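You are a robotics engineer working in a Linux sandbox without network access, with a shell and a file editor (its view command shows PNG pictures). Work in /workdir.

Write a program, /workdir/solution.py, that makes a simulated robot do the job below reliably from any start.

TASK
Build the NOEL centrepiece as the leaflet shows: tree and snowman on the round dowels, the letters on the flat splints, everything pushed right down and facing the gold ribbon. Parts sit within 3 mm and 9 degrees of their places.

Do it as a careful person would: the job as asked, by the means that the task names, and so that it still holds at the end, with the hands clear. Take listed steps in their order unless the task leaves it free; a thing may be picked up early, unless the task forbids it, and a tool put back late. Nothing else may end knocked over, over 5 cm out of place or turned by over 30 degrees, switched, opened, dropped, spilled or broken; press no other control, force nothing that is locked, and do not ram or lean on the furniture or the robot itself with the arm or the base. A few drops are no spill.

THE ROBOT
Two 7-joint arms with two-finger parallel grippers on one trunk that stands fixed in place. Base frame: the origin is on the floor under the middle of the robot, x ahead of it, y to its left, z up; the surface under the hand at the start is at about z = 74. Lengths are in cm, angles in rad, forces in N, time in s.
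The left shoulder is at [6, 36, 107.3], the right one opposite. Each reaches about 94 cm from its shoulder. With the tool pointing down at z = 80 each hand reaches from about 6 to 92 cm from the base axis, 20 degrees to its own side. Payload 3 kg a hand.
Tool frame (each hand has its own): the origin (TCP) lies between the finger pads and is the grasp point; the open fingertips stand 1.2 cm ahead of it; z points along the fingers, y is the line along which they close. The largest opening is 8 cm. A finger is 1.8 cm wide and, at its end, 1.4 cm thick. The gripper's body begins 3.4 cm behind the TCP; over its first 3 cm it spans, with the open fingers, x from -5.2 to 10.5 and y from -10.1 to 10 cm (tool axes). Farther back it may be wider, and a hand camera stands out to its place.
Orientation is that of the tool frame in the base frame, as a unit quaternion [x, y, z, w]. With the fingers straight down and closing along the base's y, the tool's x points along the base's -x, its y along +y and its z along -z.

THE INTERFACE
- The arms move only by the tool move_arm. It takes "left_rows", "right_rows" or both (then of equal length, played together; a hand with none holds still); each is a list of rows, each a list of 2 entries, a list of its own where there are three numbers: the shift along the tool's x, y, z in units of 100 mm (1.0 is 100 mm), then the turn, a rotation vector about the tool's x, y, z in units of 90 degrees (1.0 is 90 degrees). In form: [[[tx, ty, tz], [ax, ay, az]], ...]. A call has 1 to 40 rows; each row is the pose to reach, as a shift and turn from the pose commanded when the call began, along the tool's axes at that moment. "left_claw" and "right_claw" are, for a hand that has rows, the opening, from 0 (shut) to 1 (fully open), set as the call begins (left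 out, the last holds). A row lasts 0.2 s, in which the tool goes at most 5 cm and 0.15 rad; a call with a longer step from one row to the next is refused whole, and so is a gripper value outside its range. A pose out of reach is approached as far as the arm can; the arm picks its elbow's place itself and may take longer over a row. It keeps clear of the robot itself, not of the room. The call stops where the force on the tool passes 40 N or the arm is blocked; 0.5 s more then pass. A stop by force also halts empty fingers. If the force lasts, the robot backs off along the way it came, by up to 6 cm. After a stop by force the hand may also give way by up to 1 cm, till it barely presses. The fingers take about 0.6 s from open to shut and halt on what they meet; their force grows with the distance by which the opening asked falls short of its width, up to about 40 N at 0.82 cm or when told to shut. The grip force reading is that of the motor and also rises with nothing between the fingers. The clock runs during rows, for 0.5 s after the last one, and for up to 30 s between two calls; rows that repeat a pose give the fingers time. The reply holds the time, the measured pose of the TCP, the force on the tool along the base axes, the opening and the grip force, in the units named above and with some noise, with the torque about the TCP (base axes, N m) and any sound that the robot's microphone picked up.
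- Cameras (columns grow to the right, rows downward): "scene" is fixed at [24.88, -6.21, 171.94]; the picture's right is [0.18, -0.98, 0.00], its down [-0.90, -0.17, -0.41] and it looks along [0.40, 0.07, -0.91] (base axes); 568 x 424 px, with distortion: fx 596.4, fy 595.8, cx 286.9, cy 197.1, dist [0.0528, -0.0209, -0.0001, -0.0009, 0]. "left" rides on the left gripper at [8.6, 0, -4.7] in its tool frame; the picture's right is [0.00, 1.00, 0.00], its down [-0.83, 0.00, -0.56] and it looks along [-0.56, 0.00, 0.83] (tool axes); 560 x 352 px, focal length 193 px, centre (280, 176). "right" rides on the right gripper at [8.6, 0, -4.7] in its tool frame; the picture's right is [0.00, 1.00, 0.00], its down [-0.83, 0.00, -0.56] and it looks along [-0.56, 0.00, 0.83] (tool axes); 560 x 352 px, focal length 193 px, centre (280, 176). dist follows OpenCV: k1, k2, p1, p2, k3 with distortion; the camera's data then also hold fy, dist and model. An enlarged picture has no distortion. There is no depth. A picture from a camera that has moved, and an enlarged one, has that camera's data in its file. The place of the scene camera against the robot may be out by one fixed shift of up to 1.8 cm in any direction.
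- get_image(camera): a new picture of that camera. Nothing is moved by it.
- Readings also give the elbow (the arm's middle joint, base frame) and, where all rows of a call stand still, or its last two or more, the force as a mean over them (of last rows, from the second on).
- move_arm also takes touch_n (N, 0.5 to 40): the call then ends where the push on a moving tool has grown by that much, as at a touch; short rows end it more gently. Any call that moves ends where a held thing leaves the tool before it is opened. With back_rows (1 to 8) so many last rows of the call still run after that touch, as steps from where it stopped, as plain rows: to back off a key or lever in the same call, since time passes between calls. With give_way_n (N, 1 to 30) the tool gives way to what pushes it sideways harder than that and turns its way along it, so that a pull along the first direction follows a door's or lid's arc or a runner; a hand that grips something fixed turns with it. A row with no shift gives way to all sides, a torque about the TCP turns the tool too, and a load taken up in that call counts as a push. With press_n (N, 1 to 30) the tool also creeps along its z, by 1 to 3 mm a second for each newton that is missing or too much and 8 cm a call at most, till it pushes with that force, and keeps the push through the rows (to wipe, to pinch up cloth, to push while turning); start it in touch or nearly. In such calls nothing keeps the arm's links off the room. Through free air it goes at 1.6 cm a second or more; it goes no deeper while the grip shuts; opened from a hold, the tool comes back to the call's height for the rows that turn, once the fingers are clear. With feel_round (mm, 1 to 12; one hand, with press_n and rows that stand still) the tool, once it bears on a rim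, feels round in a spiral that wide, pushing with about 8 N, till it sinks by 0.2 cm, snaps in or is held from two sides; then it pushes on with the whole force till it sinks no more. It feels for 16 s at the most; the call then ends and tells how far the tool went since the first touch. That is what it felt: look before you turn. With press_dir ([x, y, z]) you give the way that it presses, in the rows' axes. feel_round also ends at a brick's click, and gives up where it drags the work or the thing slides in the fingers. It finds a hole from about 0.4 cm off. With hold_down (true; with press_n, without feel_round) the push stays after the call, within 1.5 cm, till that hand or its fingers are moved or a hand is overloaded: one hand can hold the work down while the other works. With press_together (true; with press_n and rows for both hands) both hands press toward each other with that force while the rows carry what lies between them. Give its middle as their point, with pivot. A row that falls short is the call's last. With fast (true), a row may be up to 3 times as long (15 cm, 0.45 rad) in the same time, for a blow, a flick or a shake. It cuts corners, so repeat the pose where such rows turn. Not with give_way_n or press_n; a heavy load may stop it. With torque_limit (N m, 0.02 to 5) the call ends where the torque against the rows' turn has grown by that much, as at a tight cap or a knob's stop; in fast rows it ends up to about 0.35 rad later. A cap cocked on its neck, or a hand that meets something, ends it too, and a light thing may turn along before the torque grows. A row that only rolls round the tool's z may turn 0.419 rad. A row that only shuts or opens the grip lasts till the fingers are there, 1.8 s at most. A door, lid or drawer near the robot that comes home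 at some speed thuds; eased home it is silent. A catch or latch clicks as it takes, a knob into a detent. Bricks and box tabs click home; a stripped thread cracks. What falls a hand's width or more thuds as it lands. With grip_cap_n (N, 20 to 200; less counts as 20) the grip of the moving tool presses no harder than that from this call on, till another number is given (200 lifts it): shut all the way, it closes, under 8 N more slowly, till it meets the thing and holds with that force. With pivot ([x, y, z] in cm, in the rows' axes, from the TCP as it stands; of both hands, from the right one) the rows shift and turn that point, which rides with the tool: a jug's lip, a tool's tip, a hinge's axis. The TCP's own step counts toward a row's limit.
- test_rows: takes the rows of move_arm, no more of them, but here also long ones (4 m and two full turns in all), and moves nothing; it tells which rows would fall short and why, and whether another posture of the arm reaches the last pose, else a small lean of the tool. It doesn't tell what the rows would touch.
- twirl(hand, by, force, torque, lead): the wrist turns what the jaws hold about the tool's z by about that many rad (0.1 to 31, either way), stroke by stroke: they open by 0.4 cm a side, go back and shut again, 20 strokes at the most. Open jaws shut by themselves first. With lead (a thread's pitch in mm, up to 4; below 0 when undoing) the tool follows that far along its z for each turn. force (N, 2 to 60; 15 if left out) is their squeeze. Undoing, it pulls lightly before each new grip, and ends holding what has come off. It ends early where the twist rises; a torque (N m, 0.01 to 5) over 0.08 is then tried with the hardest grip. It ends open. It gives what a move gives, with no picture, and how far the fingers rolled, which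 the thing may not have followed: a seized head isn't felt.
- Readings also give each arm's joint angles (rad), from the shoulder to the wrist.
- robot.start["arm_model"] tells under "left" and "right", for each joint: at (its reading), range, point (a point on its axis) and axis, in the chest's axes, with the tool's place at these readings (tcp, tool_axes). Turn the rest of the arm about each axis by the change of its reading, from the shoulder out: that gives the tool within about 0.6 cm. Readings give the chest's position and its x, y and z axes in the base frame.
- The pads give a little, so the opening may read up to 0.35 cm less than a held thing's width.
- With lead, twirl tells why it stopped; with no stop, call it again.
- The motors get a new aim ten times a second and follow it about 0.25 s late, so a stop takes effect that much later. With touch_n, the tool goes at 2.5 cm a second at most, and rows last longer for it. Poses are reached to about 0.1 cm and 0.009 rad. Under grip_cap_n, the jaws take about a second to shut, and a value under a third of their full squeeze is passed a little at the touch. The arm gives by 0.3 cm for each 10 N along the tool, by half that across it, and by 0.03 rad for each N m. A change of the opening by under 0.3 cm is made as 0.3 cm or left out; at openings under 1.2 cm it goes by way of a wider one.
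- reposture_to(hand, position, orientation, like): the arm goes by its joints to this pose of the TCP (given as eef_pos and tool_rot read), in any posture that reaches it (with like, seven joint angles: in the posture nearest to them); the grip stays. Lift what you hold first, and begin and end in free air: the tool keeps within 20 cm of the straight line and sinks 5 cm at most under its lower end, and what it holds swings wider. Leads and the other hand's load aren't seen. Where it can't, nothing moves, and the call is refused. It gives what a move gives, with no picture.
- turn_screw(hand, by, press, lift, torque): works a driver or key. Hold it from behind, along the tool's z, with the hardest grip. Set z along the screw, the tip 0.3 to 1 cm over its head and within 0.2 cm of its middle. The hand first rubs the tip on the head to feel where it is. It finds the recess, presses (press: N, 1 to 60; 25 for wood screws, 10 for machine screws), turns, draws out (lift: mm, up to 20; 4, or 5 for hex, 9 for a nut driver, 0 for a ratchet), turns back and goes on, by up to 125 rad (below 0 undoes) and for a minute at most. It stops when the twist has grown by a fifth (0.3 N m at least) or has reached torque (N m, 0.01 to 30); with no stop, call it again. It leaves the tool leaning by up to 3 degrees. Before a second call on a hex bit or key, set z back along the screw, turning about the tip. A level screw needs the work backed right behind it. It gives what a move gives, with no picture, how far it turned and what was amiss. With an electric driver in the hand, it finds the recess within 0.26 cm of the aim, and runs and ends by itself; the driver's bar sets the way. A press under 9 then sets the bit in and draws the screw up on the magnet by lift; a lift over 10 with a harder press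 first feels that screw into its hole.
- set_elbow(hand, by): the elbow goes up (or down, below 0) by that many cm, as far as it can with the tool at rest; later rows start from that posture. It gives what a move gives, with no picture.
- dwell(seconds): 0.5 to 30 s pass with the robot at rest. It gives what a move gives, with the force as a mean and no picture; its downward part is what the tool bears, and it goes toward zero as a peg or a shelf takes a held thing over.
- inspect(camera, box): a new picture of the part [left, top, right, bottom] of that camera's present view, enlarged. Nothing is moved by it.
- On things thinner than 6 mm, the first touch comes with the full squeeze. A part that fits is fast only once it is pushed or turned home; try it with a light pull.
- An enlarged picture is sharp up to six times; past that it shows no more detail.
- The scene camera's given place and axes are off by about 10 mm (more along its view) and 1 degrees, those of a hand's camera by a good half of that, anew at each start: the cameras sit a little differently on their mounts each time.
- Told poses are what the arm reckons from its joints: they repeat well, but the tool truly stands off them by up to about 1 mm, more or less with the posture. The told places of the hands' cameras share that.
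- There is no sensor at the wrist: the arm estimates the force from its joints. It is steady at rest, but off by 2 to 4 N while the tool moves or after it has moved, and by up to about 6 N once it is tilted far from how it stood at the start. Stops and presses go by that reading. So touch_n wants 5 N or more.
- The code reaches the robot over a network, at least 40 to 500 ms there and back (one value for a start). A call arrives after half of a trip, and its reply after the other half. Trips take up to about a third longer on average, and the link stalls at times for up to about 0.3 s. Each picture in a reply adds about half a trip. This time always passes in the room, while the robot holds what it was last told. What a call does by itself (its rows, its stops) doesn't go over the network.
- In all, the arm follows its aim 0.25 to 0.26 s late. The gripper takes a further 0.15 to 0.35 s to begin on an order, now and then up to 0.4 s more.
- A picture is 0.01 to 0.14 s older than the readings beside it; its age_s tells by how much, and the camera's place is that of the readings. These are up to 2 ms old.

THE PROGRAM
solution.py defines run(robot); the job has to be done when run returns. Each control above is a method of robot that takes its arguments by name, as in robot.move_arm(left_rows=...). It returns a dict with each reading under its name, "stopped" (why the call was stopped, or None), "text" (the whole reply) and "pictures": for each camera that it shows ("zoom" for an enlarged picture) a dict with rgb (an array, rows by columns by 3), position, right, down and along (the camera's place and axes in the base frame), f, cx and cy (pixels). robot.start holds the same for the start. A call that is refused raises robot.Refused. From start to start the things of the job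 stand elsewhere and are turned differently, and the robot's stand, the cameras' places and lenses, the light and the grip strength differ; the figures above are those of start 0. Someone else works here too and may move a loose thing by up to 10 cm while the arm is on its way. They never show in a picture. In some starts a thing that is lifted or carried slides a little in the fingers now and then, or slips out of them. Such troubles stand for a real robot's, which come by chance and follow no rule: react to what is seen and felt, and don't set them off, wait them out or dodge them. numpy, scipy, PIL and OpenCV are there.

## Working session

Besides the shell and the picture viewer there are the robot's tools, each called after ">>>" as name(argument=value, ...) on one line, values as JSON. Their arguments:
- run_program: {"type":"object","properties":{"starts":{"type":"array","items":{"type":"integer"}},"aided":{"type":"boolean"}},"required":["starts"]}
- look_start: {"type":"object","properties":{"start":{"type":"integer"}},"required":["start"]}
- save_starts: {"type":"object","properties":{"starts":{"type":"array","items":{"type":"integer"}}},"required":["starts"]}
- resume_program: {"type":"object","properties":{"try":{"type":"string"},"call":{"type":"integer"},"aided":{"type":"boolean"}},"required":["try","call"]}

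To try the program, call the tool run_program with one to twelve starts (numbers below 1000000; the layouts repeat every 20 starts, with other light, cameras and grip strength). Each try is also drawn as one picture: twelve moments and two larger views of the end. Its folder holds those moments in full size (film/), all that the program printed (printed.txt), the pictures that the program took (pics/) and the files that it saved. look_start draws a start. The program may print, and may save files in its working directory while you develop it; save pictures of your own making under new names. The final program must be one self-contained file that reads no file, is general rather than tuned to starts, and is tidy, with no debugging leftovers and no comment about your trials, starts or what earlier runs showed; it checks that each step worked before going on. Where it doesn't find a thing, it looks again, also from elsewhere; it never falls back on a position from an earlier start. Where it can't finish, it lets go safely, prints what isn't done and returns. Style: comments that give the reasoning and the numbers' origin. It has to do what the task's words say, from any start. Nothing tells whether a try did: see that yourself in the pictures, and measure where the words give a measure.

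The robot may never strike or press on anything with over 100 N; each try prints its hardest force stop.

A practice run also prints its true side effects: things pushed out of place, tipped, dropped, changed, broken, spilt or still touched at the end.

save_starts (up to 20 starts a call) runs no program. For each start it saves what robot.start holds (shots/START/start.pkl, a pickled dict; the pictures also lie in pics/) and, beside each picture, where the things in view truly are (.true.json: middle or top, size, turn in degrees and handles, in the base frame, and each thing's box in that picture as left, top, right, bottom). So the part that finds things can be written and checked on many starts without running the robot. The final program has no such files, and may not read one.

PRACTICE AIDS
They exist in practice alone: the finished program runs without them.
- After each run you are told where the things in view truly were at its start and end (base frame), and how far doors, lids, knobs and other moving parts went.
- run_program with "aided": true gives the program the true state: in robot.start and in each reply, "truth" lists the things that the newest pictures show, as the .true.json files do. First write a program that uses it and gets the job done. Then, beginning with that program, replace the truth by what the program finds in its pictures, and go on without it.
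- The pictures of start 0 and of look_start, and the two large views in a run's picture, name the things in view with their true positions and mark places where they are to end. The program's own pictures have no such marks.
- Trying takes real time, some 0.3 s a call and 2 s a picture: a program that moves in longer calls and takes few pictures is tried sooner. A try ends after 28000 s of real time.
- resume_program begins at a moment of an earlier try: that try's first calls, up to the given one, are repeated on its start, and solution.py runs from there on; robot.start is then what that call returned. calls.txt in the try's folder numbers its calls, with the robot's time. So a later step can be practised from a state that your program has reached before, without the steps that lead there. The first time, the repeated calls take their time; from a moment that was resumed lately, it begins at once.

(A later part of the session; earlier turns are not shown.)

```bash
cd /workdir/dev; cat lg.sh; grep -n "back\|not in\|MISHAP" ../runs/043_start36/log.txt | head -20; cat hook_log.py
```

```text
#!/bin/bash
# compact log view: lg.sh RUN from to
grep -v "   test" /workdir/runs/$1/log.txt | awk -v a=${2:-0} -v b=${3:-99999} '$1>=a && $1<=b {$2=""; print}' | grep -v "refit.*True" | sed 's/ seen [0-9]* / /; s/ F \[.*//; s/ q \[.*//; s/ \+/ /g; s/\[ /[/g' | cut -c1-180
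129: 497   723   MISHAP in_hand it is not in the hand
130: 497   723   MISHAP set_down it is not in the hand
155: 611   906   MISHAP in_hand it is not in the hand
156: 611   906   MISHAP hand_over it is not in the hand
157: 611   906   MISHAP step it is not in the hand
169: 687  1025    sight MISHAP [94] sc 0.04 seen 9 d [-0.21 -0.08 -0.  ] r [-0.   0.1 -0.1] n1
170: 687  1025   MISHAP sight the L's splint is not in its place
171: 687  1025   MISHAP insert the L's splint is not in its place
172: 687  1025   MISHAP step the L's splint is not in its place
189: 838  1286   MISHAP examine it is not on its seat
190: 838  1286   MISHAP step it is not on its seat
206: 917  1414   MISHAP in_hand it is not in the hand
207: 917  1414   MISHAP hand_over it is not in the hand
208: 917  1414   MISHAP step it is not in the hand
# ---- dev hook: logging
import pickle, time, os, traceback
np.set_printoptions(precision=2,suppress=True,linewidth=200)
LOG=open('log.txt','w'); ST=dict(t=0,calls=0,n=0,truth=[]); FITS=[]; RT={}
def log(*a): print('%4d %5.0f'%(ST['calls'],ST['t']),*a,file=LOG,flush=True)
class Spy:
    def __init__(s,r): s.r=r; s.start=r.start; s.Refused=r.Refused
    def __getattr__(s,k):
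        f=getattr(s.r,k)
        def g(**kw):
            ST['calls']+=1
            t0=time.time(); r=f(**kw); e=RT.setdefault(k,[0,0]); e[0]+=1; e[1]+=time.time()-t0
            ST['t']=r.get('time_s',ST['t'])
            if r.get('truth'): ST['truth']=r['truth']
            if k=='move_arm':
                n='left' if 'left_rows' in kw else 'right'
                tail=[l for l in r['text'].split('\n') if 'heard' in l or 'sound' in l]
                if r['stopped'] or tail: log('   STOP',(r['stopped'] or '').split(';')[0][11:],tail,r[n+'_eef_pos'],r[n+'_contact_force'])
            if k=='test_rows' and 'short' in r['text']: log('   test',r['text'][:5],r['text'].split('(',1)[-1][:110])
            return r
        return g
def draw(shape,placed,view,others=(),warp=np.eye(4)):
    img=np.ascontiguousarray(np.uint8(np.clip(view.rgb,0,255)))
    index,crease,points,pixels,normals=outline(shape,warp@placed,view,[*others,*in_the_way(view,shape)])
    if len(index)<2: return img
    off,sure=find_edges(view,pixels,normals,shape.paints[index],crease,0.08*np.median(view.scale(points)))
    for p,s in zip(pixels,sure):
        cv2.circle(img,tuple(int(round(x)) for x in p*16),24,(0,255,255) if s>0.5 else (255,0,255),-1,cv2.LINE_AA,4)
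    return img
_bfit=Bench.fit
def bfit(self,thing,guess,views,**o):
    r=_bfit(self,thing,guess,views,**o); del FITS[:-150]; FITS.append((thing,guess,views,o,r,self.solids(thing,self.leaflet)[1:])); return r
Bench.fit=bfit
def dump(tag,thing):
    F=[f for f in FITS if f[0] is thing]
    if not F: return ''
    thing,guess,views,o,(X,sc,seen),others=max(F,key=lambda f:f[4][1]); ST['n']+=1
    name='%03d_%s_%s'%(ST['n'],tag,thing.name[4:].replace("'s ",'_').replace(' ','_'))
    os.makedirs('ov',exist_ok=True)
    if views: cv2.imwrite('ov/'+name+'.jpg',np.hstack([draw(thing.shape,X,v,others,squashed(v,o.get('squash',(1,))[0])) for v in views[:2]])[...,::-1])
    pickle.dump(dict(guess=guess,X=X,o=o,thing=thing.name,others=[(t.name,t.pose) for t in JOB[0].bench.things if t.pose is not None and t is not thing],frame=JOB[0].bench.frame,
        views=[dict(tool=v.tool,camera=v.camera,f=v.f,middle=v.middle,jpg=cv2.imencode('.png',np.uint8(np.clip(v.rgb,0,255)))[1],opening=v.opening,gains=v.gains,load=v.load and (v.load.part.name,v.load.pose)) for v in views]),open('ov/'+name+'.pkl','wb'))
    d=apply(X,thing.shape.middle)-apply(guess,thing.shape.middle)
    return '[%d] sc %.2f seen %.0f d %s r %s n%d'%(ST['n'],sc,seen,d,np.degrees(rotvec_of(X@inverse(guess))).round(1),len(F))
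def wrapm(cls,name,after=None,before=None):
    f=getattr(cls,name)
    def g(self,*a,**k):
        if before: before(self,*a,**k)
        try: r=f(self,*a,**k)
        except Mishap as e:
            if after: after(self,'MISHAP',*a,**k)
            log('  MISHAP',name,e); raise
        if after: after(self,r,*a,**k)
        return r
    setattr(cls,name,g)
def pl(s,r,poses,**o):
    if r and 'short' in r: log('   play',r,'miss %.2f %.3f'%gap(poses[-1],s.measured),'trim',s.trim[:3,3])
wrapm(Arm,'play',pl)
def clear(*a,**k): FITS.clear()
def say(p):
    g=p.grip.tool; y,l=yaw_and_lean(p.goal@g); y0,l0=yaw_and_lean(p.start@g)
    return f"{p.part.name} {p.arm.name} cost {p.cost:.2f} w {p.grip.width:.1f} open {p.opening:.1f} at {(g[:3,3]+.3*g[:3,2]).round(1)} from {p.part.place().round(1)} yaw {np.degrees(y0):.0f} to {p.goal[:3,3].round(1)} yaw {np.degrees(y):.0f} lean {np.degrees(l[:2]).round()} rise {p.rise:.2f}"
def ih(s,r,arm,*a):
    if not isinstance(r,str): LAST['held']=r
    rel='' if isinstance(r,str) else 'rel %s %s'%(((r@arm.load.grip.tool)@pose(EZ*.3))[:3,3]-EZ*.3,np.degrees(rotvec_of(r@arm.load.grip.tool)).round(1))
    log('   hand w',arm.width,'N',arm.squeeze,rel,dump('hand',arm.load.part).split(' d ')[0],'n',len(FITS),'z %.2f'%arm.measured[2,3],'F',arm.force)
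wrapm(Job,'in_hand',ih,clear)
wrapm(Job,'sight',lambda s,r,arm,part,h: log('   sight',r if isinstance(r,str) else r-apply(s.bench.frame,part.seat+EZ*part.depth),dump('peg',part.peg) if part.peg else ''),clear)
wrapm(Job,'examine',lambda s,r,part: log('  examine',part.name,'' if part.pose is None else (apply(inverse(s.bench.frame),part.place())-part.seat-part.shape.middle,'yaw %.1f tilt %.1f'%(np.degrees(yaw_of(part.pose)),np.degrees(tilt_of(part.pose)))),dump('exam',part).split(' d ')[0]),clear)
wrapm(Job,'pick',None,lambda s,p: log('PICK',say(p),'q',p.arm.joints))
LAST={}
wrapm(Job,'sink',lambda s,r,arm,e,t,w: log('   sink',w,r,'' if isinstance(r,str) else 'foot %s'%((arm.measured@LAST['held']-e)[:3,3])))
wrapm(Job,'adjust',None,lambda s,p: log('ADJUST',say(p)))
wrapm(Job,'let_go',None,lambda s,arm,pl: log('   let go w',arm.width,arm.squeeze,'F',arm.force,'foot',(arm.measured@LAST.get('held',np.eye(4))-pl)[:3,3]))
wrapm(Arm,'close',lambda s,r,o: log('   close %.2f'%o,r,s.width,s.squeeze))
wrapm(Arm,'untwist',lambda s,r,g: log('   untwist',s.name,s.joints))
wrapm(Job,'next_step',lambda s,r,p: time.process_time()-LAST['c']>8 and log('   planned in %.0f'%(time.process_time()-LAST['c'])),lambda s,p: LAST.update(c=time.process_time()))
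wrapm(Job,'pick'); wrapm(Job,'insert'); wrapm(Job,'set_down')
wrapm(Job,'calibrate',lambda s,r,arm,p: log('calib',arm.name,r if r is None or isinstance(r,str) else r[:3,3]))
wrapm(Job,'put_away',None,lambda s,a: log('PUT AWAY'))
def rf(s,r,thing,views,close=True):
    if close or not r: log('   refit',thing.name,r,dump('refit',thing))
wrapm(Bench,'refit',rf,clear)
def fnd(s,r,views):
    log('find: missing',[t.name for t in s.things if t.pose is None],'found',[(t.name,t.place().round(1).tolist(),round(np.degrees(tilt_of(t.pose)))) for t in ST['miss'] if t.pose is not None] if len(ST['miss'])<6 else '','cpu %.0f'%(time.process_time()-ST['c']))
    if len(ST['miss'])<6 or any(t.pose is None for t in s.things):
        ST['n']+=1; os.makedirs('ov',exist_ok=True)
        pickle.dump(dict(missing=[t.name for t in ST['miss']],poses=[t.pose for t in s.things],done=[p.done for p in s.parts],frame=s.frame,views=[dict(tool=v.tool,camera=v.camera,f=v.f,middle=v.middle,jpg=cv2.imencode('.jpg',np.uint8(np.clip(v.rgb,0,255)),[1,97])[1],opening=v.opening,gains=v.gains,load=None) for v in views]),open('ov/%03d_find.pkl'%ST['n'],'wb'))
    FITS.clear()
def fnd0(s,views): ST['miss']=[t for t in s.things if t.pose is None]; ST['c']=time.process_time()
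wrapm(Bench,'find',fnd,fnd0)
def checkpoint(s,part):
    if part.steps>1: return
    pickle.dump(dict(frame=s.bench.frame,poses=[t.pose for t in s.bench.things],done=[p.done for p in s.bench.parts],arms=[(a.mount,a.gains,a.trim,a.aim) for a in s.arms],call=ST['calls']),open('state_%02d.pkl'%s.bench.parts.index(part),'wb'))
    log('== BUILD',s.bench.parts.index(part),part.name)
wrapm(Job,'step',None,checkpoint)
wrapm(Job,'study',lambda s,r,part: log('  study',part.name,'' if part.pose is None else (part.place().round(1),'up',part.pose[:3,2],'yaw %.0f'%np.degrees(yaw_of(part.pose))),dump('study',part)),clear)
def pres(s,r,g):
    if not isinstance(r,str): log('PRESENT',say(r[0]._replace(start=r[0].goal)),'giver z',g.measured[:3,2],'taker z',r[1][:3,2],'q',g.joints)
wrapm(Job,'present',pres); wrapm(Job,'hand_over'); wrapm(Job,'withdraw',None,lambda s,a: log('   withdraw',a.name,[(b.width,b.squeeze,b.force) for b in s.arms]))
JOB=[]
def run(robot):
    job=Job(Spy(robot)); JOB.append(job); t0=time.time()
    if robot.start['time_s']>1:
        S=pickle.load(open(open('/workdir/dev/resume.txt').read().strip(),'rb'))
        ST['calls']=S['call']
        def prepare():
            job.bench=Bench(S['frame'])
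            for t,p in zip(job.bench.things,S['poses']): t.pose=p
            for t,d in zip(job.bench.parts,S['done']): t.done=d
            for a,v in zip(job.arms,S['arms']): a.mount,a.gains,a.trim,a.aim=v; a.read(robot.start)
        job.prepare=prepare
    job.work()
    import resource; log('END cpu %.0f real %.0f MB %d'%(time.process_time(),time.time()-t0,resource.getrusage(0).ru_maxrss//1024),{k:(v[0],round(v[1])) for k,v in RT.items()})
```

```bash
cd /workdir/dev; ./lg.sh 043_start36 470 930
```

```text
475 examine the L (array([0.09, -0.02, 0.02]), 'yaw 0.3 tilt 0.2') [70] sc 0.96 seen 83
476 PICK the L right cost 1.70 w 2.0 open 3.4 at [0. 1.4 5.3] from [47.3 -14.1 80.7] yaw 90 to [51. -23.1 74.9] yaw -144 lean [-0. -0.] rise 0.00
488 close 1.75 True 1.5 17.2
489 hand w 1.5 N 17.2 rel [0.02 0.04 0.06] [0.1 0.1 -0.1] [73] sc 1.00 n 1 z 83.27
492 hand w 1.5 N 16.6 rel [0.02 0.04 0.06] [-0. 0. -0.1] [74] sc 1.00 n 1 z 86.20
497 hand w 1.79 N 0.1 n 0 z 81.98
497 MISHAP in_hand it is not in the hand
497 MISHAP set_down it is not in the hand
529 find: missing [] found [('the L', [41.1, -12.1, 75.8], 90)] cpu 12
529 == BUILD 15 the L
530 PICK the L right cost 2.80 w 1.6 open 2.4 at [0.7 1.4 5.2] from [41.1 -12.1 75.8] yaw 120 to [45.9 -26.8 75.8] yaw 165 lean [0. 0.] rise 0.00
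542 close 1.38 True 1.47 1.7
543 hand w 1.47 N 1.7 rel [-0.02 -0.07 0.02] [0.2 -0.1 0.1] [78] sc 0.89 n 1 z 76.87
546 hand w 1.47 N 2.2 rel [-0.08 -0.06 0.02] [0.1 -0.6 -0. ] [79] sc 0.94 n 1 z 81.11
549 hand w 1.54 N 3.2 rel [-0.07 0.02 0.14] [-0. -5.7 -0.2] [80] sc 0.93 n 1 z 78.47
551 let go w 1.5 2.9
567 study the L (array([42.8, -26. , 75.9]), 'up', array([-0.96, 0.26, -0. ]), 'yaw -15') [81] sc 0.97 d [-0.04 -0. 0.04] r [-0.1 -0.2 -0. ] n1
570 PICK the L right cost 0.87 w 1.6 open 3.0 at [0.3 1.4 2.7] from [42.8 -26. 75.9] yaw 165 to [45.8 -26.8 75.9] yaw 165 lean [-4. -15.] rise 0.00
584 close 1.38 True 1.44 2.1
585 hand w 1.44 N 2.1 rel [0.13 -0.08 0.09] [-0. 0.4 -0.2] [84] sc 0.94 n 1 z 76.49
588 hand w 1.44 N 2.0 rel [0.13 -0.08 0.09] [-0. 0.4 -0.2] [85] sc 0.94 n 1 z 79.52
589 hand w 1.44 N 2.0 rel [0.13 -0.08 0.09] [-0. 0.4 -0.1] [86] sc 0.94 n 1 z 79.52
593 hand w 1.44 N 1.8 rel [0.12 -0.08 0.11] [-0. 0.3 -0.1] [87] sc 0.90 n 1 z 105.16
593 PRESENT the L left cost 1.17 w 1.6 open 2.8 at [0. 1.4 5.2] from [42.8 -26.1 75.8] yaw -0 to [47.2 -14.1 77.6] yaw -0 lean [-0. -12.] rise 0.00 giver z [0. 0.66 -0.75] taker z 
601 close 1.45 True 1.5 0.8
602 STOP ['heard: thud'] [48.37, 0.02, 105.12] [-1.3, -0.3, 0.9]
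604 withdraw right [(1.47, 0.1, array([2.3, 1.9, 5.3])), (2.21, 0.1, array([-1.3, -0.3, 0.9]))]
611 hand w 1.47 N 0.1 n 0 z 106.99
611 MISHAP in_hand it is not in the hand
611 MISHAP hand_over it is not in the hand
611 MISHAP step it is not in the hand
643 find: missing [] found [('the L', [45.1, -1.4, 78.5], 90)] cpu 6
646 untwist left [-0.12 -0.63 -0.28 2.26 -0.17 1.5 -0.34]
658 study the L (array([45.1, -1.5, 78.6]), 'up', array([-0.97, -0.25, -0. ]), 'yaw -165') [89] sc 0.98 d [-0.02 -0.07 0.15] r [0.4 -0.4 0.2] n1
660 PICK the L right cost 3.81 w 1.6 open 3.0 at [0. 1.4 5.2] from [45.1 -1.5 78.6] yaw -165 to [47.2 -14.1 77.6] yaw -0 lean [-0. -58.] rise 0.00
673 close 1.45 True 1.47 1.7
674 hand w 1.47 N 1.7 rel [0.02 0.14 -0.01] [-0.1 -0.3 -0.2] [92] sc 1.00 n 1 z 78.86
677 hand w 1.47 N 1.7 rel [0.02 0.14 -0. ] [-0. -0.3 -0.1] [93] sc 1.00 n 1 z 81.86
679 STOP row 32 (right hand): the held thing left the tool [] [46.99, -8.84, 88.01] [-1.7, -2.1, 2.1]
687 sight MISHAP [94] sc 0.04 d [-0.21 -0.08 -0. ] r [-0. 0.1 -0.1] n1
687 MISHAP sight the L's splint is not in its place
687 MISHAP insert the L's splint is not in its place
687 MISHAP step the L's splint is not in its place
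689 PUT AWAY
693 hand w 1.47 N 1.6 rel [0.1 0.13 0.08] [0.3 -0.7 0.1] [95] sc 1.00 n 1 z 84.46
695 let go w 1.44 1.1
701 untwist right [-0.12 -0.64 -0.28 2.27 -0.17 1.49 -0.34]
725 find: missing ["the L's splint"] found [] cpu 18
728 untwist right [-0.12 -0.63 -0.29 2.26 -0.17 1.5 -0.34]
752 find: missing ["the L's splint"] found [] cpu 17
755 untwist left [-0.12 -0.63 -0.28 2.26 -0.17 1.5 -0.34]
779 find: missing ["the L's splint"] found [] cpu 18
803 find: missing [] found [("the L's splint", [33.0, -53.5, 74.3], 85)] cpu 16
812 examine the L (array([0.49, 0.04, 0.3 ]), 'yaw 1.3 tilt 10.1') [100] sc 0.96 seen 92
813 ADJUST the L right cost 1.36 w 1.6 open 3.0 at [0. 1.4 5.2] from [47.7 -14.1 81. ] yaw 2 to [47.2 -14.1 77.6] yaw -0 lean [-0. -12.] rise 0.00
824 close 1.25 True 1.34 3.3
825 let go w 1.34 2.1
838 examine the L [102] sc 0.18 seen 91
838 MISHAP examine it is not on its seat
838 MISHAP step it is not on its seat
864 find: missing [] found [('the L', [51.3, -14.5, 78.6], 90)] cpu 7
876 study the L (array([51.3, -14.5, 78.7]), 'up', array([1., -0., 0.]), 'yaw -0') [104] sc 0.97 d [0.01 0. 0.08] r [-0.2 -0.2 0. ] n1
877 PICK the L right cost 0.67 w 4.4 open 5.8 at [-0.3 0. 0.8] from [51.3 -14.5 78.7] yaw -0 to [48.2 -14.5 78.7] yaw -0 lean [-0. -0.] rise 0.00
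890 close 3.55 True 3.58 1.8
891 hand w 3.58 N 1.8 rel [-0.07 0.04 0.01] [-0.3 0.3 -0.3] [107] sc 0.90 n 1 z 79.29
894 hand w 3.58 N 2.0 rel [-0.08 0.03 0.02] [-0.3 0.3 -0.4] [108] sc 0.92 n 1 z 82.27
895 hand w 3.58 N 2.0 rel [-0.08 0.04 0.02] [-0.3 0.3 -0.3] [109] sc 0.91 n 1 z 82.27
899 hand w 3.58 N 1.7 rel [-0.07 0.04 0.01] [-0.3 0.3 -0.3] [110] sc 0.90 n 1 z 104.93
899 PRESENT the L left cost 1.12 w 1.6 open 2.8 at [0. 1.4 5.2] from [51.3 -14.4 78.7] yaw 180 to [47.2 -14.1 77.6] yaw 180 lean [0. -0.] rise 0.00 giver z [-0. 0.65 -0.76] taker z
907 close 1.45 True 1.5 0.8
908 STOP ['heard: thud'] [47.9, 0.06, 104.9] [0.1, -1.0, 1.8]
910 withdraw right [(1.47, 0.0, array([3.3, 1.7, 4.1])), (4.96, 0.0, array([0.1, -0.9, 1.9]))]
917 hand w 1.47 N 0.2 n 0 z 107.58
917 MISHAP in_hand it is not in the hand
917 MISHAP hand_over it is not in the hand
917 MISHAP step it is not in the hand
927 END cpu 172 real 907 MB 300 {'move_arm': (326, 323), 'get_image': (17, 8), 'test_rows': (138, 52), 'inspect': (300, 124), 'dwell': (141, 88), 'reposture_to': (5, 4)}
```

```bash
cd /workdir/dev; cat src/e_bench.py
```

```text
# ---------------------------------------------------------------- what is on the table

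UPRIGHT = [np.eye(3)]
LEANING = UPRIGHT + turns_about_z(turn(EX * 0.42), 8)  # a flat part may lie across the board's edge
ALL_ROUND = np.arange(24) * np.pi / 12
ACROSS, ALONG = (np.pi / 2, -np.pi / 2), (0, np.pi)  # closing on a part's front and back, or on its sides
PITCHES = np.radians((0, 12, -12, 24, -24, 36, -36, 48, -48, 58, -58))
HOLE_DEPTH = 2.1

Grip = namedtuple("Grip", "tool width shut cost")  # the tool's pose in the part's frame


def grips(point, bearings, width, squash=None, cost=0.0, facing=0.0, pitches=PITCHES, short=0.0):
    """Ways to close across a width with the pads' middle at a point of a part, or so far short of it.
    Foam is squashed by so much; without a squash the jaws shut with their least force. Facing
    is the cost of a camera that can't see the part's front."""
    found = []
    for bearing, pitch in itertools.product(bearings, pitches):
        axes = turn(EZ * bearing) @ turn(EY * pitch) @ DOWN
        found.append(Grip(pose(point - (PAD_MIDDLE + short) * axes[:, 2], axes), width, width - squash if squash else 0,
                          cost + facing * (1 - np.cos(bearing)) / 2))
    return found


def any_way(point, bearings, width, squash=None, cost=0.0, short=0.0):
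    """Grips from all round their closing line, for a part that has fallen. Where it lies aslant,
    one finger would reach the ground first, so there are also some with just the fingertips."""
    return [grip for less in (0, 0.4)
            for grip in grips(point, bearings, width, squash, cost + 2 * less, pitches=ALL_ROUND, short=short + less)]


class Thing:
    """Something to be found in the pictures. Its pose is None as long as that is unknown."""

    def __init__(self, name, shape, stances):
        self.name, self.shape, self.stances = name, shape, stances
        self.pose = self.last_place = None
        self.mirages = []  # places where it seemed to be, until a closer look

    def place(self):
        """Where its middle is, or was last."""
        return self.last_place if self.pose is None else apply(self.pose, self.shape.middle)

    def lose(self):
        self.last_place, self.pose = self.place(), None


class Part(Thing):
    """A piece of the kit. Its seat is in the plinth's frame, on a peg or in a hole. It fits in
    that many turns (symmetry), and may be let go that far over its seat to slide down (slide).
    Its grips serve to seat it, its spare grips only to take it up and pass it on."""

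    def __init__(self, name, shape, stances, symmetry, holds, spares, seat, peg=None, slide=0.0, foam=True):
        super().__init__(name, shape, stances)
        self.symmetry, self.grips, self.spares, self.seat = symmetry, holds, spares, np.asarray(seat, float)
        self.peg, self.slide, self.foam = peg, slide, foam
        self.height, self.ball = shape.corners[:, 2].max(), shape.paint == "white"
        # How far it travels from its first touch of the peg or the hole to its seat.
        self.depth = peg.seat[2] + peg.height - self.seat[2] if peg else HOLE_DEPTH
        self.done = self.moved = False
        self.origin = None  # where it last stood
        self.steps = self.aims = 0

    def turns(self, placed):
        """The poses that look the same as this one."""
        return [pose(placed[:3, 3], placed[:3, :3] @ axes) for axes in turns_about_z(np.eye(3), self.symmetry)]

    def end_for_end(self, placed):
        """A stick looks the same that way round, too."""
        return placed @ pose(EZ * self.height, turn(EY * np.pi))

    def fallen(self):
        return tilt_of(self.pose) > 0.6


def tier(name, shape, level, dowel):
    # The pads have to reach the rim, which is only 0.7 high. A deep squash squeezes big round
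    # parts out sideways, so these get about 3 N. The palm meets the dowel before the lower tiers
    # are down: once they are 1.5 cm on, they slide the rest.
    width = 2 * shape.corners[:, 0].max()
    squash = min(0.18 * width, 0.8) if width > 3 else None
    holds = grips(EZ * 1.2, ALL_ROUND, width, squash) + grips(EZ * 1.45, ALL_ROUND, width, squash, 0.5)
    spares = any_way(EZ * 0.1, ALL_ROUND, width, squash or 0.5)
    return Part(name, shape, LEANING, 24, holds, spares, HOLES[0] + EZ * level, dowel, slide=7.3 - level)


def ball(name, shape, level, dowel, slide):
    """A ball is held across its middle, with the pads clear of a nose. Fallen, any line through it will do
    that misses its flat ends."""
    middle, width = shape.pieces[0].middle, 2 * shape.corners[:, 1].max()
    holds = grips(middle, ALL_ROUND, width, 1.0, facing=0.8)
    spares = [grip._replace(tool=pose(middle, turn(swing(EY, line))) @ grip.tool)
              for grip in any_way(np.zeros(3), (0,), width, 1.0) for line in spiral(80) if abs(line[2]) < 0.7]
    holds, spares = ([grip for grip in group if shape is BODY or abs(grip.tool[0, 1]) < 0.72] for group in (holds, spares))
    return Part(name, shape, UPRIGHT, 1, holds, spares, HOLES[1] + EZ * level, dowel, slide=slide)


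def letter(name, shape, symmetry, splint, tops, sides):
    """A letter is seated by its faces near one of its tops. By its sides (middle, height, width) it holds
    only with a squash that shortens its slot too much, unless they are close together."""
    holds = [grip for u in tops for z in (5.3, 5.8) for grip in grips((0, -u, z), ACROSS, 2.0, 0.25, 0.2 * abs(u) + z - 5.3)]
    inside = shape.core[np.unique(shape.core[:, 1:].round(), axis=0, return_index=True)[1]]
    spares = [grip for _, y, z in inside if z < 3 for grip in any_way((0, y, z), ACROSS, 2.0, 0.25)]
    for u, z, width in sides:
        holds += grips((0, -u, z), ALONG, width, 0.15, 0.6) if width < 3 else []
        spares += any_way((0, -u, z), ALONG, width, 0.85 if width > 3 else 0.22, 0.3, short=0.3)
    stances = turns_about_z(np.eye(3), 30 // symmetry, 2 * np.pi / symmetry)
    return Part(name, shape, stances, symmetry, holds, spares, splint.seat + EZ * HOLE_DEPTH, splint)


def stick(name, shape, symmetry, holds, heights, hole, slide):
    """Where it lies, the fingertips stop over it and feel the rest of their way down."""
    spares = [grip for z in heights for bearings, width in zip((ACROSS, ALONG), np.ptp(shape.corners, axis=0))
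              for grip in grips(EZ * z, bearings, width, pitches=ACROSS, short=1.05)]
    return Part(name, shape, [], symmetry, holds, spares, hole - EZ * HOLE_DEPTH, slide=slide, foam=False)


def kit():
    """The parts in the leaflet's order. Among the splints and the letters that is free: the palm
    has no room beside the snowman, so the splint and the letter there are held by their sides,
    which needs an empty rack for the one and no neighbour for the other."""
    dowels = [stick(f"the {name}'s dowel", DOWEL, 24, grips(EZ * 8.8, ALL_ROUND, 0.6), (3.5, 5, 2), hole, 0.5)
              for name, hole in zip(("tree", "snowman"), HOLES)]
    splint_holds = grips(EZ * 3.0, ACROSS, 0.3) + grips(EZ * 3.0, ALONG, 0.8, cost=0.8)
    n, o, e, l = (stick(f"the {name}'s splint", SPLINT, 2, splint_holds, (0.4,), hole, 0.6)
                  for name, hole in zip("NOEL", HOLES[2:]))
    tiers = [tier(f"the {size} tier", shape, 2 * k, dowels[0])
             for k, (size, shape) in enumerate(zip(("largest", "large", "small", "smallest"), TIERS))]
    star = Part("the star", STAR, turns_about_z(np.eye(3), 12, np.pi), 2,
                [grip for y, z in ((0, 3.2), (0, 3.7), (0.7, 3.4), (-0.7, 3.4))
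                 for grip in grips((0, y, z), ACROSS, 1.0, cost=abs(y) + z - 3.2)],
                any_way(EZ * 0.7, np.add.outer(ALONG, (0, 0.1, -0.1)).ravel(), 2.24, short=0.35) + any_way(EZ * 0.2, ACROSS, 2.0, cost=0.3),
                HOLES[0] + EZ * 8, dowels[0], foam=False)
    body, head = ball("the body", BODY, 0, dowels[1], 4.0), ball("the head", HEAD, 4.5, dowels[1], 0.5)
    hat = Part("the hat", HAT, LEANING, 24,
               grips(EZ * 1.4, ALL_ROUND, 2.22) + grips(EZ * 1.7, ALL_ROUND, 2.22, cost=0.3),
               any_way(EZ * -0.25, ALL_ROUND, 3.4, 0.7) + any_way(EZ * 1.6, ALL_ROUND, 2.22, cost=0.2),
               HOLES[1] + EZ * 8, dowels[1])
    return [*dowels, *tiers, star, body, head, hat, o, n, e, l,
            letter("the N", LETTER_N, 1, n, (0, 3.6), ((1.8, 5.0, 5.1), (1.8, 1.5, 5.1))),
            letter("the L", LETTER_L, 1, l, (-1.4,), ((-1.4, 5.2, 1.6), (0, 0.75, 4.4), (-1.4, 2.6, 1.6))),
            letter("the O", LETTER_O, 2, o, (0, -0.8, 0.8), ((0, 4.0, 5.1), (0, 2.2, 5.1))),
            letter("the E", LETTER_E, 1, e, (0, -1.35, 1.35), ((0, 5.3, 4.5), (0, 0.75, 4.5)))]


def overlap(a, b):
    """Whether two (shape, pose) pairs claim the same room. A thin shape also fits just inside
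    the edge of a thick one of its paint, as a splint does in its rack."""
    (one, here), (other, there) = a, b
    middle = apply(inverse(there) @ here, one.middle)
    if np.linalg.norm(middle - other.middle) > one.radius + other.radius:
        return False
    return (other.holds(apply(inverse(there) @ here, one.core)) or one.holds(apply(inverse(here) @ there, other.core))
            or len(one.pieces) == 1 and any(piece.paint == one.paint and piece.distance(middle) < 0.05 for piece in other.pieces))


class Bench:
    """Where everything stands, as last seen."""
    CELL = 0.3
    SURE = 0.45  # a shape is there if this share of its edges shows; chance gives up to about a third

    def __init__(self, plinth):
        self.frame = pose(plinth[:3, 3], turn(EZ * yaw_of(plinth)))
        self.parts = kit()
        self.leaflet = Thing("the leaflet", LEAFLET, [turn(EZ * yaw) for yaw in np.radians(np.arange(-21, 22, 1.5))])
        stances = turns_about_z(np.eye(3), 18, np.pi)
        # Each rack with what it holds and where.
        self.racks = [(Thing("the dowels' rack", DOWEL_RACK, stances), DOWEL, (1.92, -1.92)),
                      (Thing("the splints' rack", SPLINT_RACK, stances), SPLINT, (-3.9, -1.3, 1.3, 3.9))]
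        self.things = [self.leaflet, *(rack for rack, _, _ in self.racks), *self.parts]

    def solids(self, *but):
        """The shape and pose of all that is known."""
        return [(BOARD, self.frame), (PLINTH, self.frame)] + [
            (thing.shape, thing.pose) for thing in self.things if thing.pose is not None and thing not in but]

    def relief(self, *but):
        return Relief(self.solids(*but), self.frame[2, 3] + TABLE_TOP)

    def cells(self, low, high, cell):
        """Points on the table, the board and the plinth, in a rectangle of the plinth's frame."""
        grid = np.mgrid[low[0]:high[0]:cell, low[1]:high[1]:cell].reshape(2, -1).T
        off_board, off_plinth = np.max(np.abs(grid - (3, 0)) - (15, 38), 1), np.max(np.abs(grid) - (6.2, 12.8), 1)
        levels = ((TABLE_TOP, off_board > -1), (BOARD_TOP, (off_board < 1) & (off_plinth > 0)), (0, off_plinth < 1))
        return apply(self.frame, np.vstack([np.insert(grid[where], 2, z, 1) for z, where in levels]))

    def seat(self, part):
        return self.frame @ pose(part.seat)

    def loose_near(self, part, distance):
        """The parts near one that stand free on the table."""
        return [other for other in self.parts if other.stances and not other.done and other is not part
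                and other.pose is not None and np.linalg.norm(other.place() - part.place()) < distance]

    def threaded(self, part):
        """Whether a part is on its peg or in its hole."""
        x, y, z = apply(inverse(self.frame), part.pose[:3, 3]) - part.seat
        return np.hypot(x, y) < 0.7 and -0.5 < z < part.depth - 0.2 and tilt_of(part.pose) < 0.35

    def fit(self, thing, guess, views, **options):
        return fit(thing.shape, guess, views, self.solids(thing, self.leaflet)[1:], **options)

    def rests(self, shape, placed, relief):
        """Whether a shape lies on what is under it, with its weight between the points that bear."""
        points = apply(placed, shape.skin)
        gaps = points[:, 2] - relief.heights(points, 0.125)
        bearing = points[gaps < max(gaps.min(), -0.2) + 0.25] - points.mean(0)
        return gaps.min() < 0.5 and (bearing @ lathe([(1, 0)], 12).T).max(0).min() > -0.15

    def guesses(self, thing, cells, views):
        """Rough poses, in batches from the likely to the unlikely. A part that has gone from where it was
        may have fallen on any side, or against something, and seldom lands far off."""
        shape, standing = thing.shape, search(thing.shape, thing.stances, cells, views)
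        if thing not in self.parts or thing.last_place is None or thing.ball:
            yield standing
            return
        near = np.linalg.norm((cells - thing.last_place)[:, :2], axis=1) < 18
        lying = stances_on(resting_sides(shape), shape, thing.symmetry)
        yield standing + search(shape, lying, cells[near], views)
        yield search(shape, stances_on(spiral(80), shape, thing.symmetry), cells[near], views)
        yield search(shape, lying, cells[~near], views)

    def candidates(self, thing, cells, views):
        """Scored poses for a thing that clash with nothing known."""
        shape, relief, found = thing.shape, self.relief(), []
        for batch in self.guesses(thing, cells, views):
            for guess in batch:
                chosen = best_views(views, apply(guess, shape.middle))
                placed, score, seen = self.fit(thing, guess, chosen, spread=(0.5, 0.5, 0.5, 0.2, 0.2, 0.2))
                score -= 0.15 * (not self.rests(shape, placed, relief))
                if (score > self.SURE and seen > 3 * shape.radius
                        and not any(overlap((shape, placed), solid) for solid in self.solids())
                        and not any(np.linalg.norm(apply(placed, shape.middle) - place) < 1 for place in thing.mirages)):
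                    found.append((score, thing, placed))
            if any(entry[0] > 1.6 * self.SURE for entry in found):
                break
        return sorted(found, key=lambda entry: -entry[0])[:6]

    def find_leaflet(self, views):
        cells = self.cells((24, -20), (44, 20), 0.5)
        fits = [fit(LEAFLET, guess, views, reaches=(1, 0.6, 0.3, 0.2), spread=(1, 1, 0.1, 0.005, 0.005, 0.05))
                for guess in search(LEAFLET, self.leaflet.stances, cells, views, tile=40)]
        placed, score, _ = max(fits, key=lambda entry: entry[1], default=(None, 0, 0))
        if score > self.SURE:
            self.leaflet.pose = placed

    def find_in_racks(self, views):
        for rack, shape, places in self.racks:
            sticks = [part for part in self.parts if part.shape is shape]
            for guess in (rack.pose @ pose((0, y, 0)) for y in places if rack.pose is not None):
                missing = next((part for part in sticks if part.pose is None), None)
                if missing and not any(part.pose is not None and overlap((shape, guess), (shape, part.pose)) for part in sticks):
                    placed, score, _ = self.fit(missing, guess, best_views(views, apply(guess, shape.middle)),
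                                                spread=(0.1, 0.1, 0.1, 0.04, 0.04, 0.05), pivot=np.zeros(3))
                    if score > self.SURE:
                        missing.pose = placed

    def find_on_seats(self, views):
        """A part that was lost sight of may be on its seat after all."""
        for part in self.parts:
            if part.pose is None and part.last_place is not None and (not part.peg or part.peg.done):
                chosen = best_views(views, apply(self.seat(part), part.shape.middle))
                fits = [self.fit(part, shifted(self.seat(part), EZ * z), chosen, spread=(0.2, 0.2, 0.3, 0.05, 0.05, 0.15))
                        for z in np.arange(0, part.depth, 0.5)]
                placed, score, seen = max(fits, key=lambda entry: entry[1])
                if score > 1.3 * self.SURE and seen > 3 * part.shape.radius:
                    part.pose = self.refined(part, placed, chosen)[0]

    def find(self, views):
        """Looks for all that is missing. A small letter or tier also fits on a bigger one, so things of
        one paint are shared out among their candidates together."""
        if self.leaflet.pose is None:
            self.find_leaflet(views)
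        # Whatever moved one thing may have moved others. Past 35 cm a view is out by more than they may have.
        for thing in self.things[1:]:
            if thing.pose is not None and thing.stances and not getattr(thing, "done", False):
                near = [view for view in best_views(views, thing.place()) if view.scale(thing.place()) > view.f / 35]
                self.refit(thing, near * (len(near) > 1), False)
        self.find_on_seats(views)
        self.find_in_racks(views)
        missing = [thing for thing in self.things[1:] if thing.pose is None and (thing.stances or thing.last_place is not None)]
        ground = self.cells((-18, -50), (32, 50), self.CELL)
        for paint in dict.fromkeys(thing.shape.paint for thing in missing):
            cells = painted_cells(paint, ground, views, self.CELL, self.solids())
            options = [self.candidates(thing, cells, views) for thing in missing if thing.shape.paint == paint]
            shares = ([entry for entry in share if entry] for share in itertools.product(*([*o, None] for o in options)))
            for share in sorted(shares, key=lambda share: -sum(entry[0] for entry in share)):
                if not any(overlap((a.shape, here), (b.shape, there))
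                           for (_, a, here), (_, b, there) in itertools.combinations(share, 2)):
                    for _, thing, placed in share:
                        thing.pose = placed
                    break
        for thing in (thing for thing in missing if thing.pose is not None):
            thing.pose = self.settled(thing, self.refined(thing, thing.pose, best_views(views, thing.place()))[0])
        self.find_in_racks(views)

    def refined(self, thing, placed, views):
        """A pose that is nearly right, fitted closely, and its score."""
        if thing.shape.paint in ("white", "red"):
            placed = best_turn(thing.shape, placed, views, self.solids(thing))
        return self.fit(thing, placed, views, reaches=(0.25, 0.15, 0.1), spread=(0.2, 0.2, 0.2, 0.1, 0.1, 0.1), slack=0.03)[:2]

    @staticmethod
    def settled(thing, placed):
        """A thing that seems to lean by under 7 degrees stands upright. A round one that doesn't
        is taken to have its y axis level, as its grips are laid out from there."""
        if not thing.stances and placed[2, 2] < 0:
            placed = thing.end_for_end(placed)
        axes, up = placed[:3, :3], placed[:3, 2]
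        if tilt_of(placed) < 0.12:
            axes = turn(EZ * yaw_of(placed))
        elif getattr(thing, "symmetry", 1) > 2:
            level = unit(np.cross(EZ, up + 1e-6 * EX))
            axes = np.c_[np.cross(level, up), level, up]
        return squared(pose(apply(placed, thing.shape.middle), axes) @ pose(-thing.shape.middle))

    def refit(self, thing, views, close=True):
        """Fits a thing where it last stood. Returns whether it is there; one that is hidden is taken to be."""
        placed, score, seen = self.fit(thing, thing.pose, views, spread=(0.3, 0.3, 0.07, 0.03, 0.03, 0.1), slack=0.02)
        if seen > 2 * thing.shape.radius:
            if score < 0.75 * self.SURE:
                thing.lose()
            elif close or gap(placed, thing.pose)[0] > 0.3:
                thing.pose = placed
        return thing.pose is not None

    def faults(self, part, placed):
        """What is wrong with a part's pose, by the task's 3 mm and 9 degrees less what a fit may be out."""
        off = apply(inverse(self.frame), apply(placed, part.shape.middle)) - part.seat - part.shape.middle
        turned = min(abs(wrap(yaw_of(p) - yaw_of(self.frame))) for p in part.turns(placed)) if part.symmetry < 3 else 0
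        return [text for text, wrong in (("not pushed down", abs(off[2]) > 0.3), ("off its place", np.hypot(*off[:2]) > 0.45),
                                         ("turned", turned > 0.11), ("leaning", tilt_of(placed) > 0.14)) if wrong]
```

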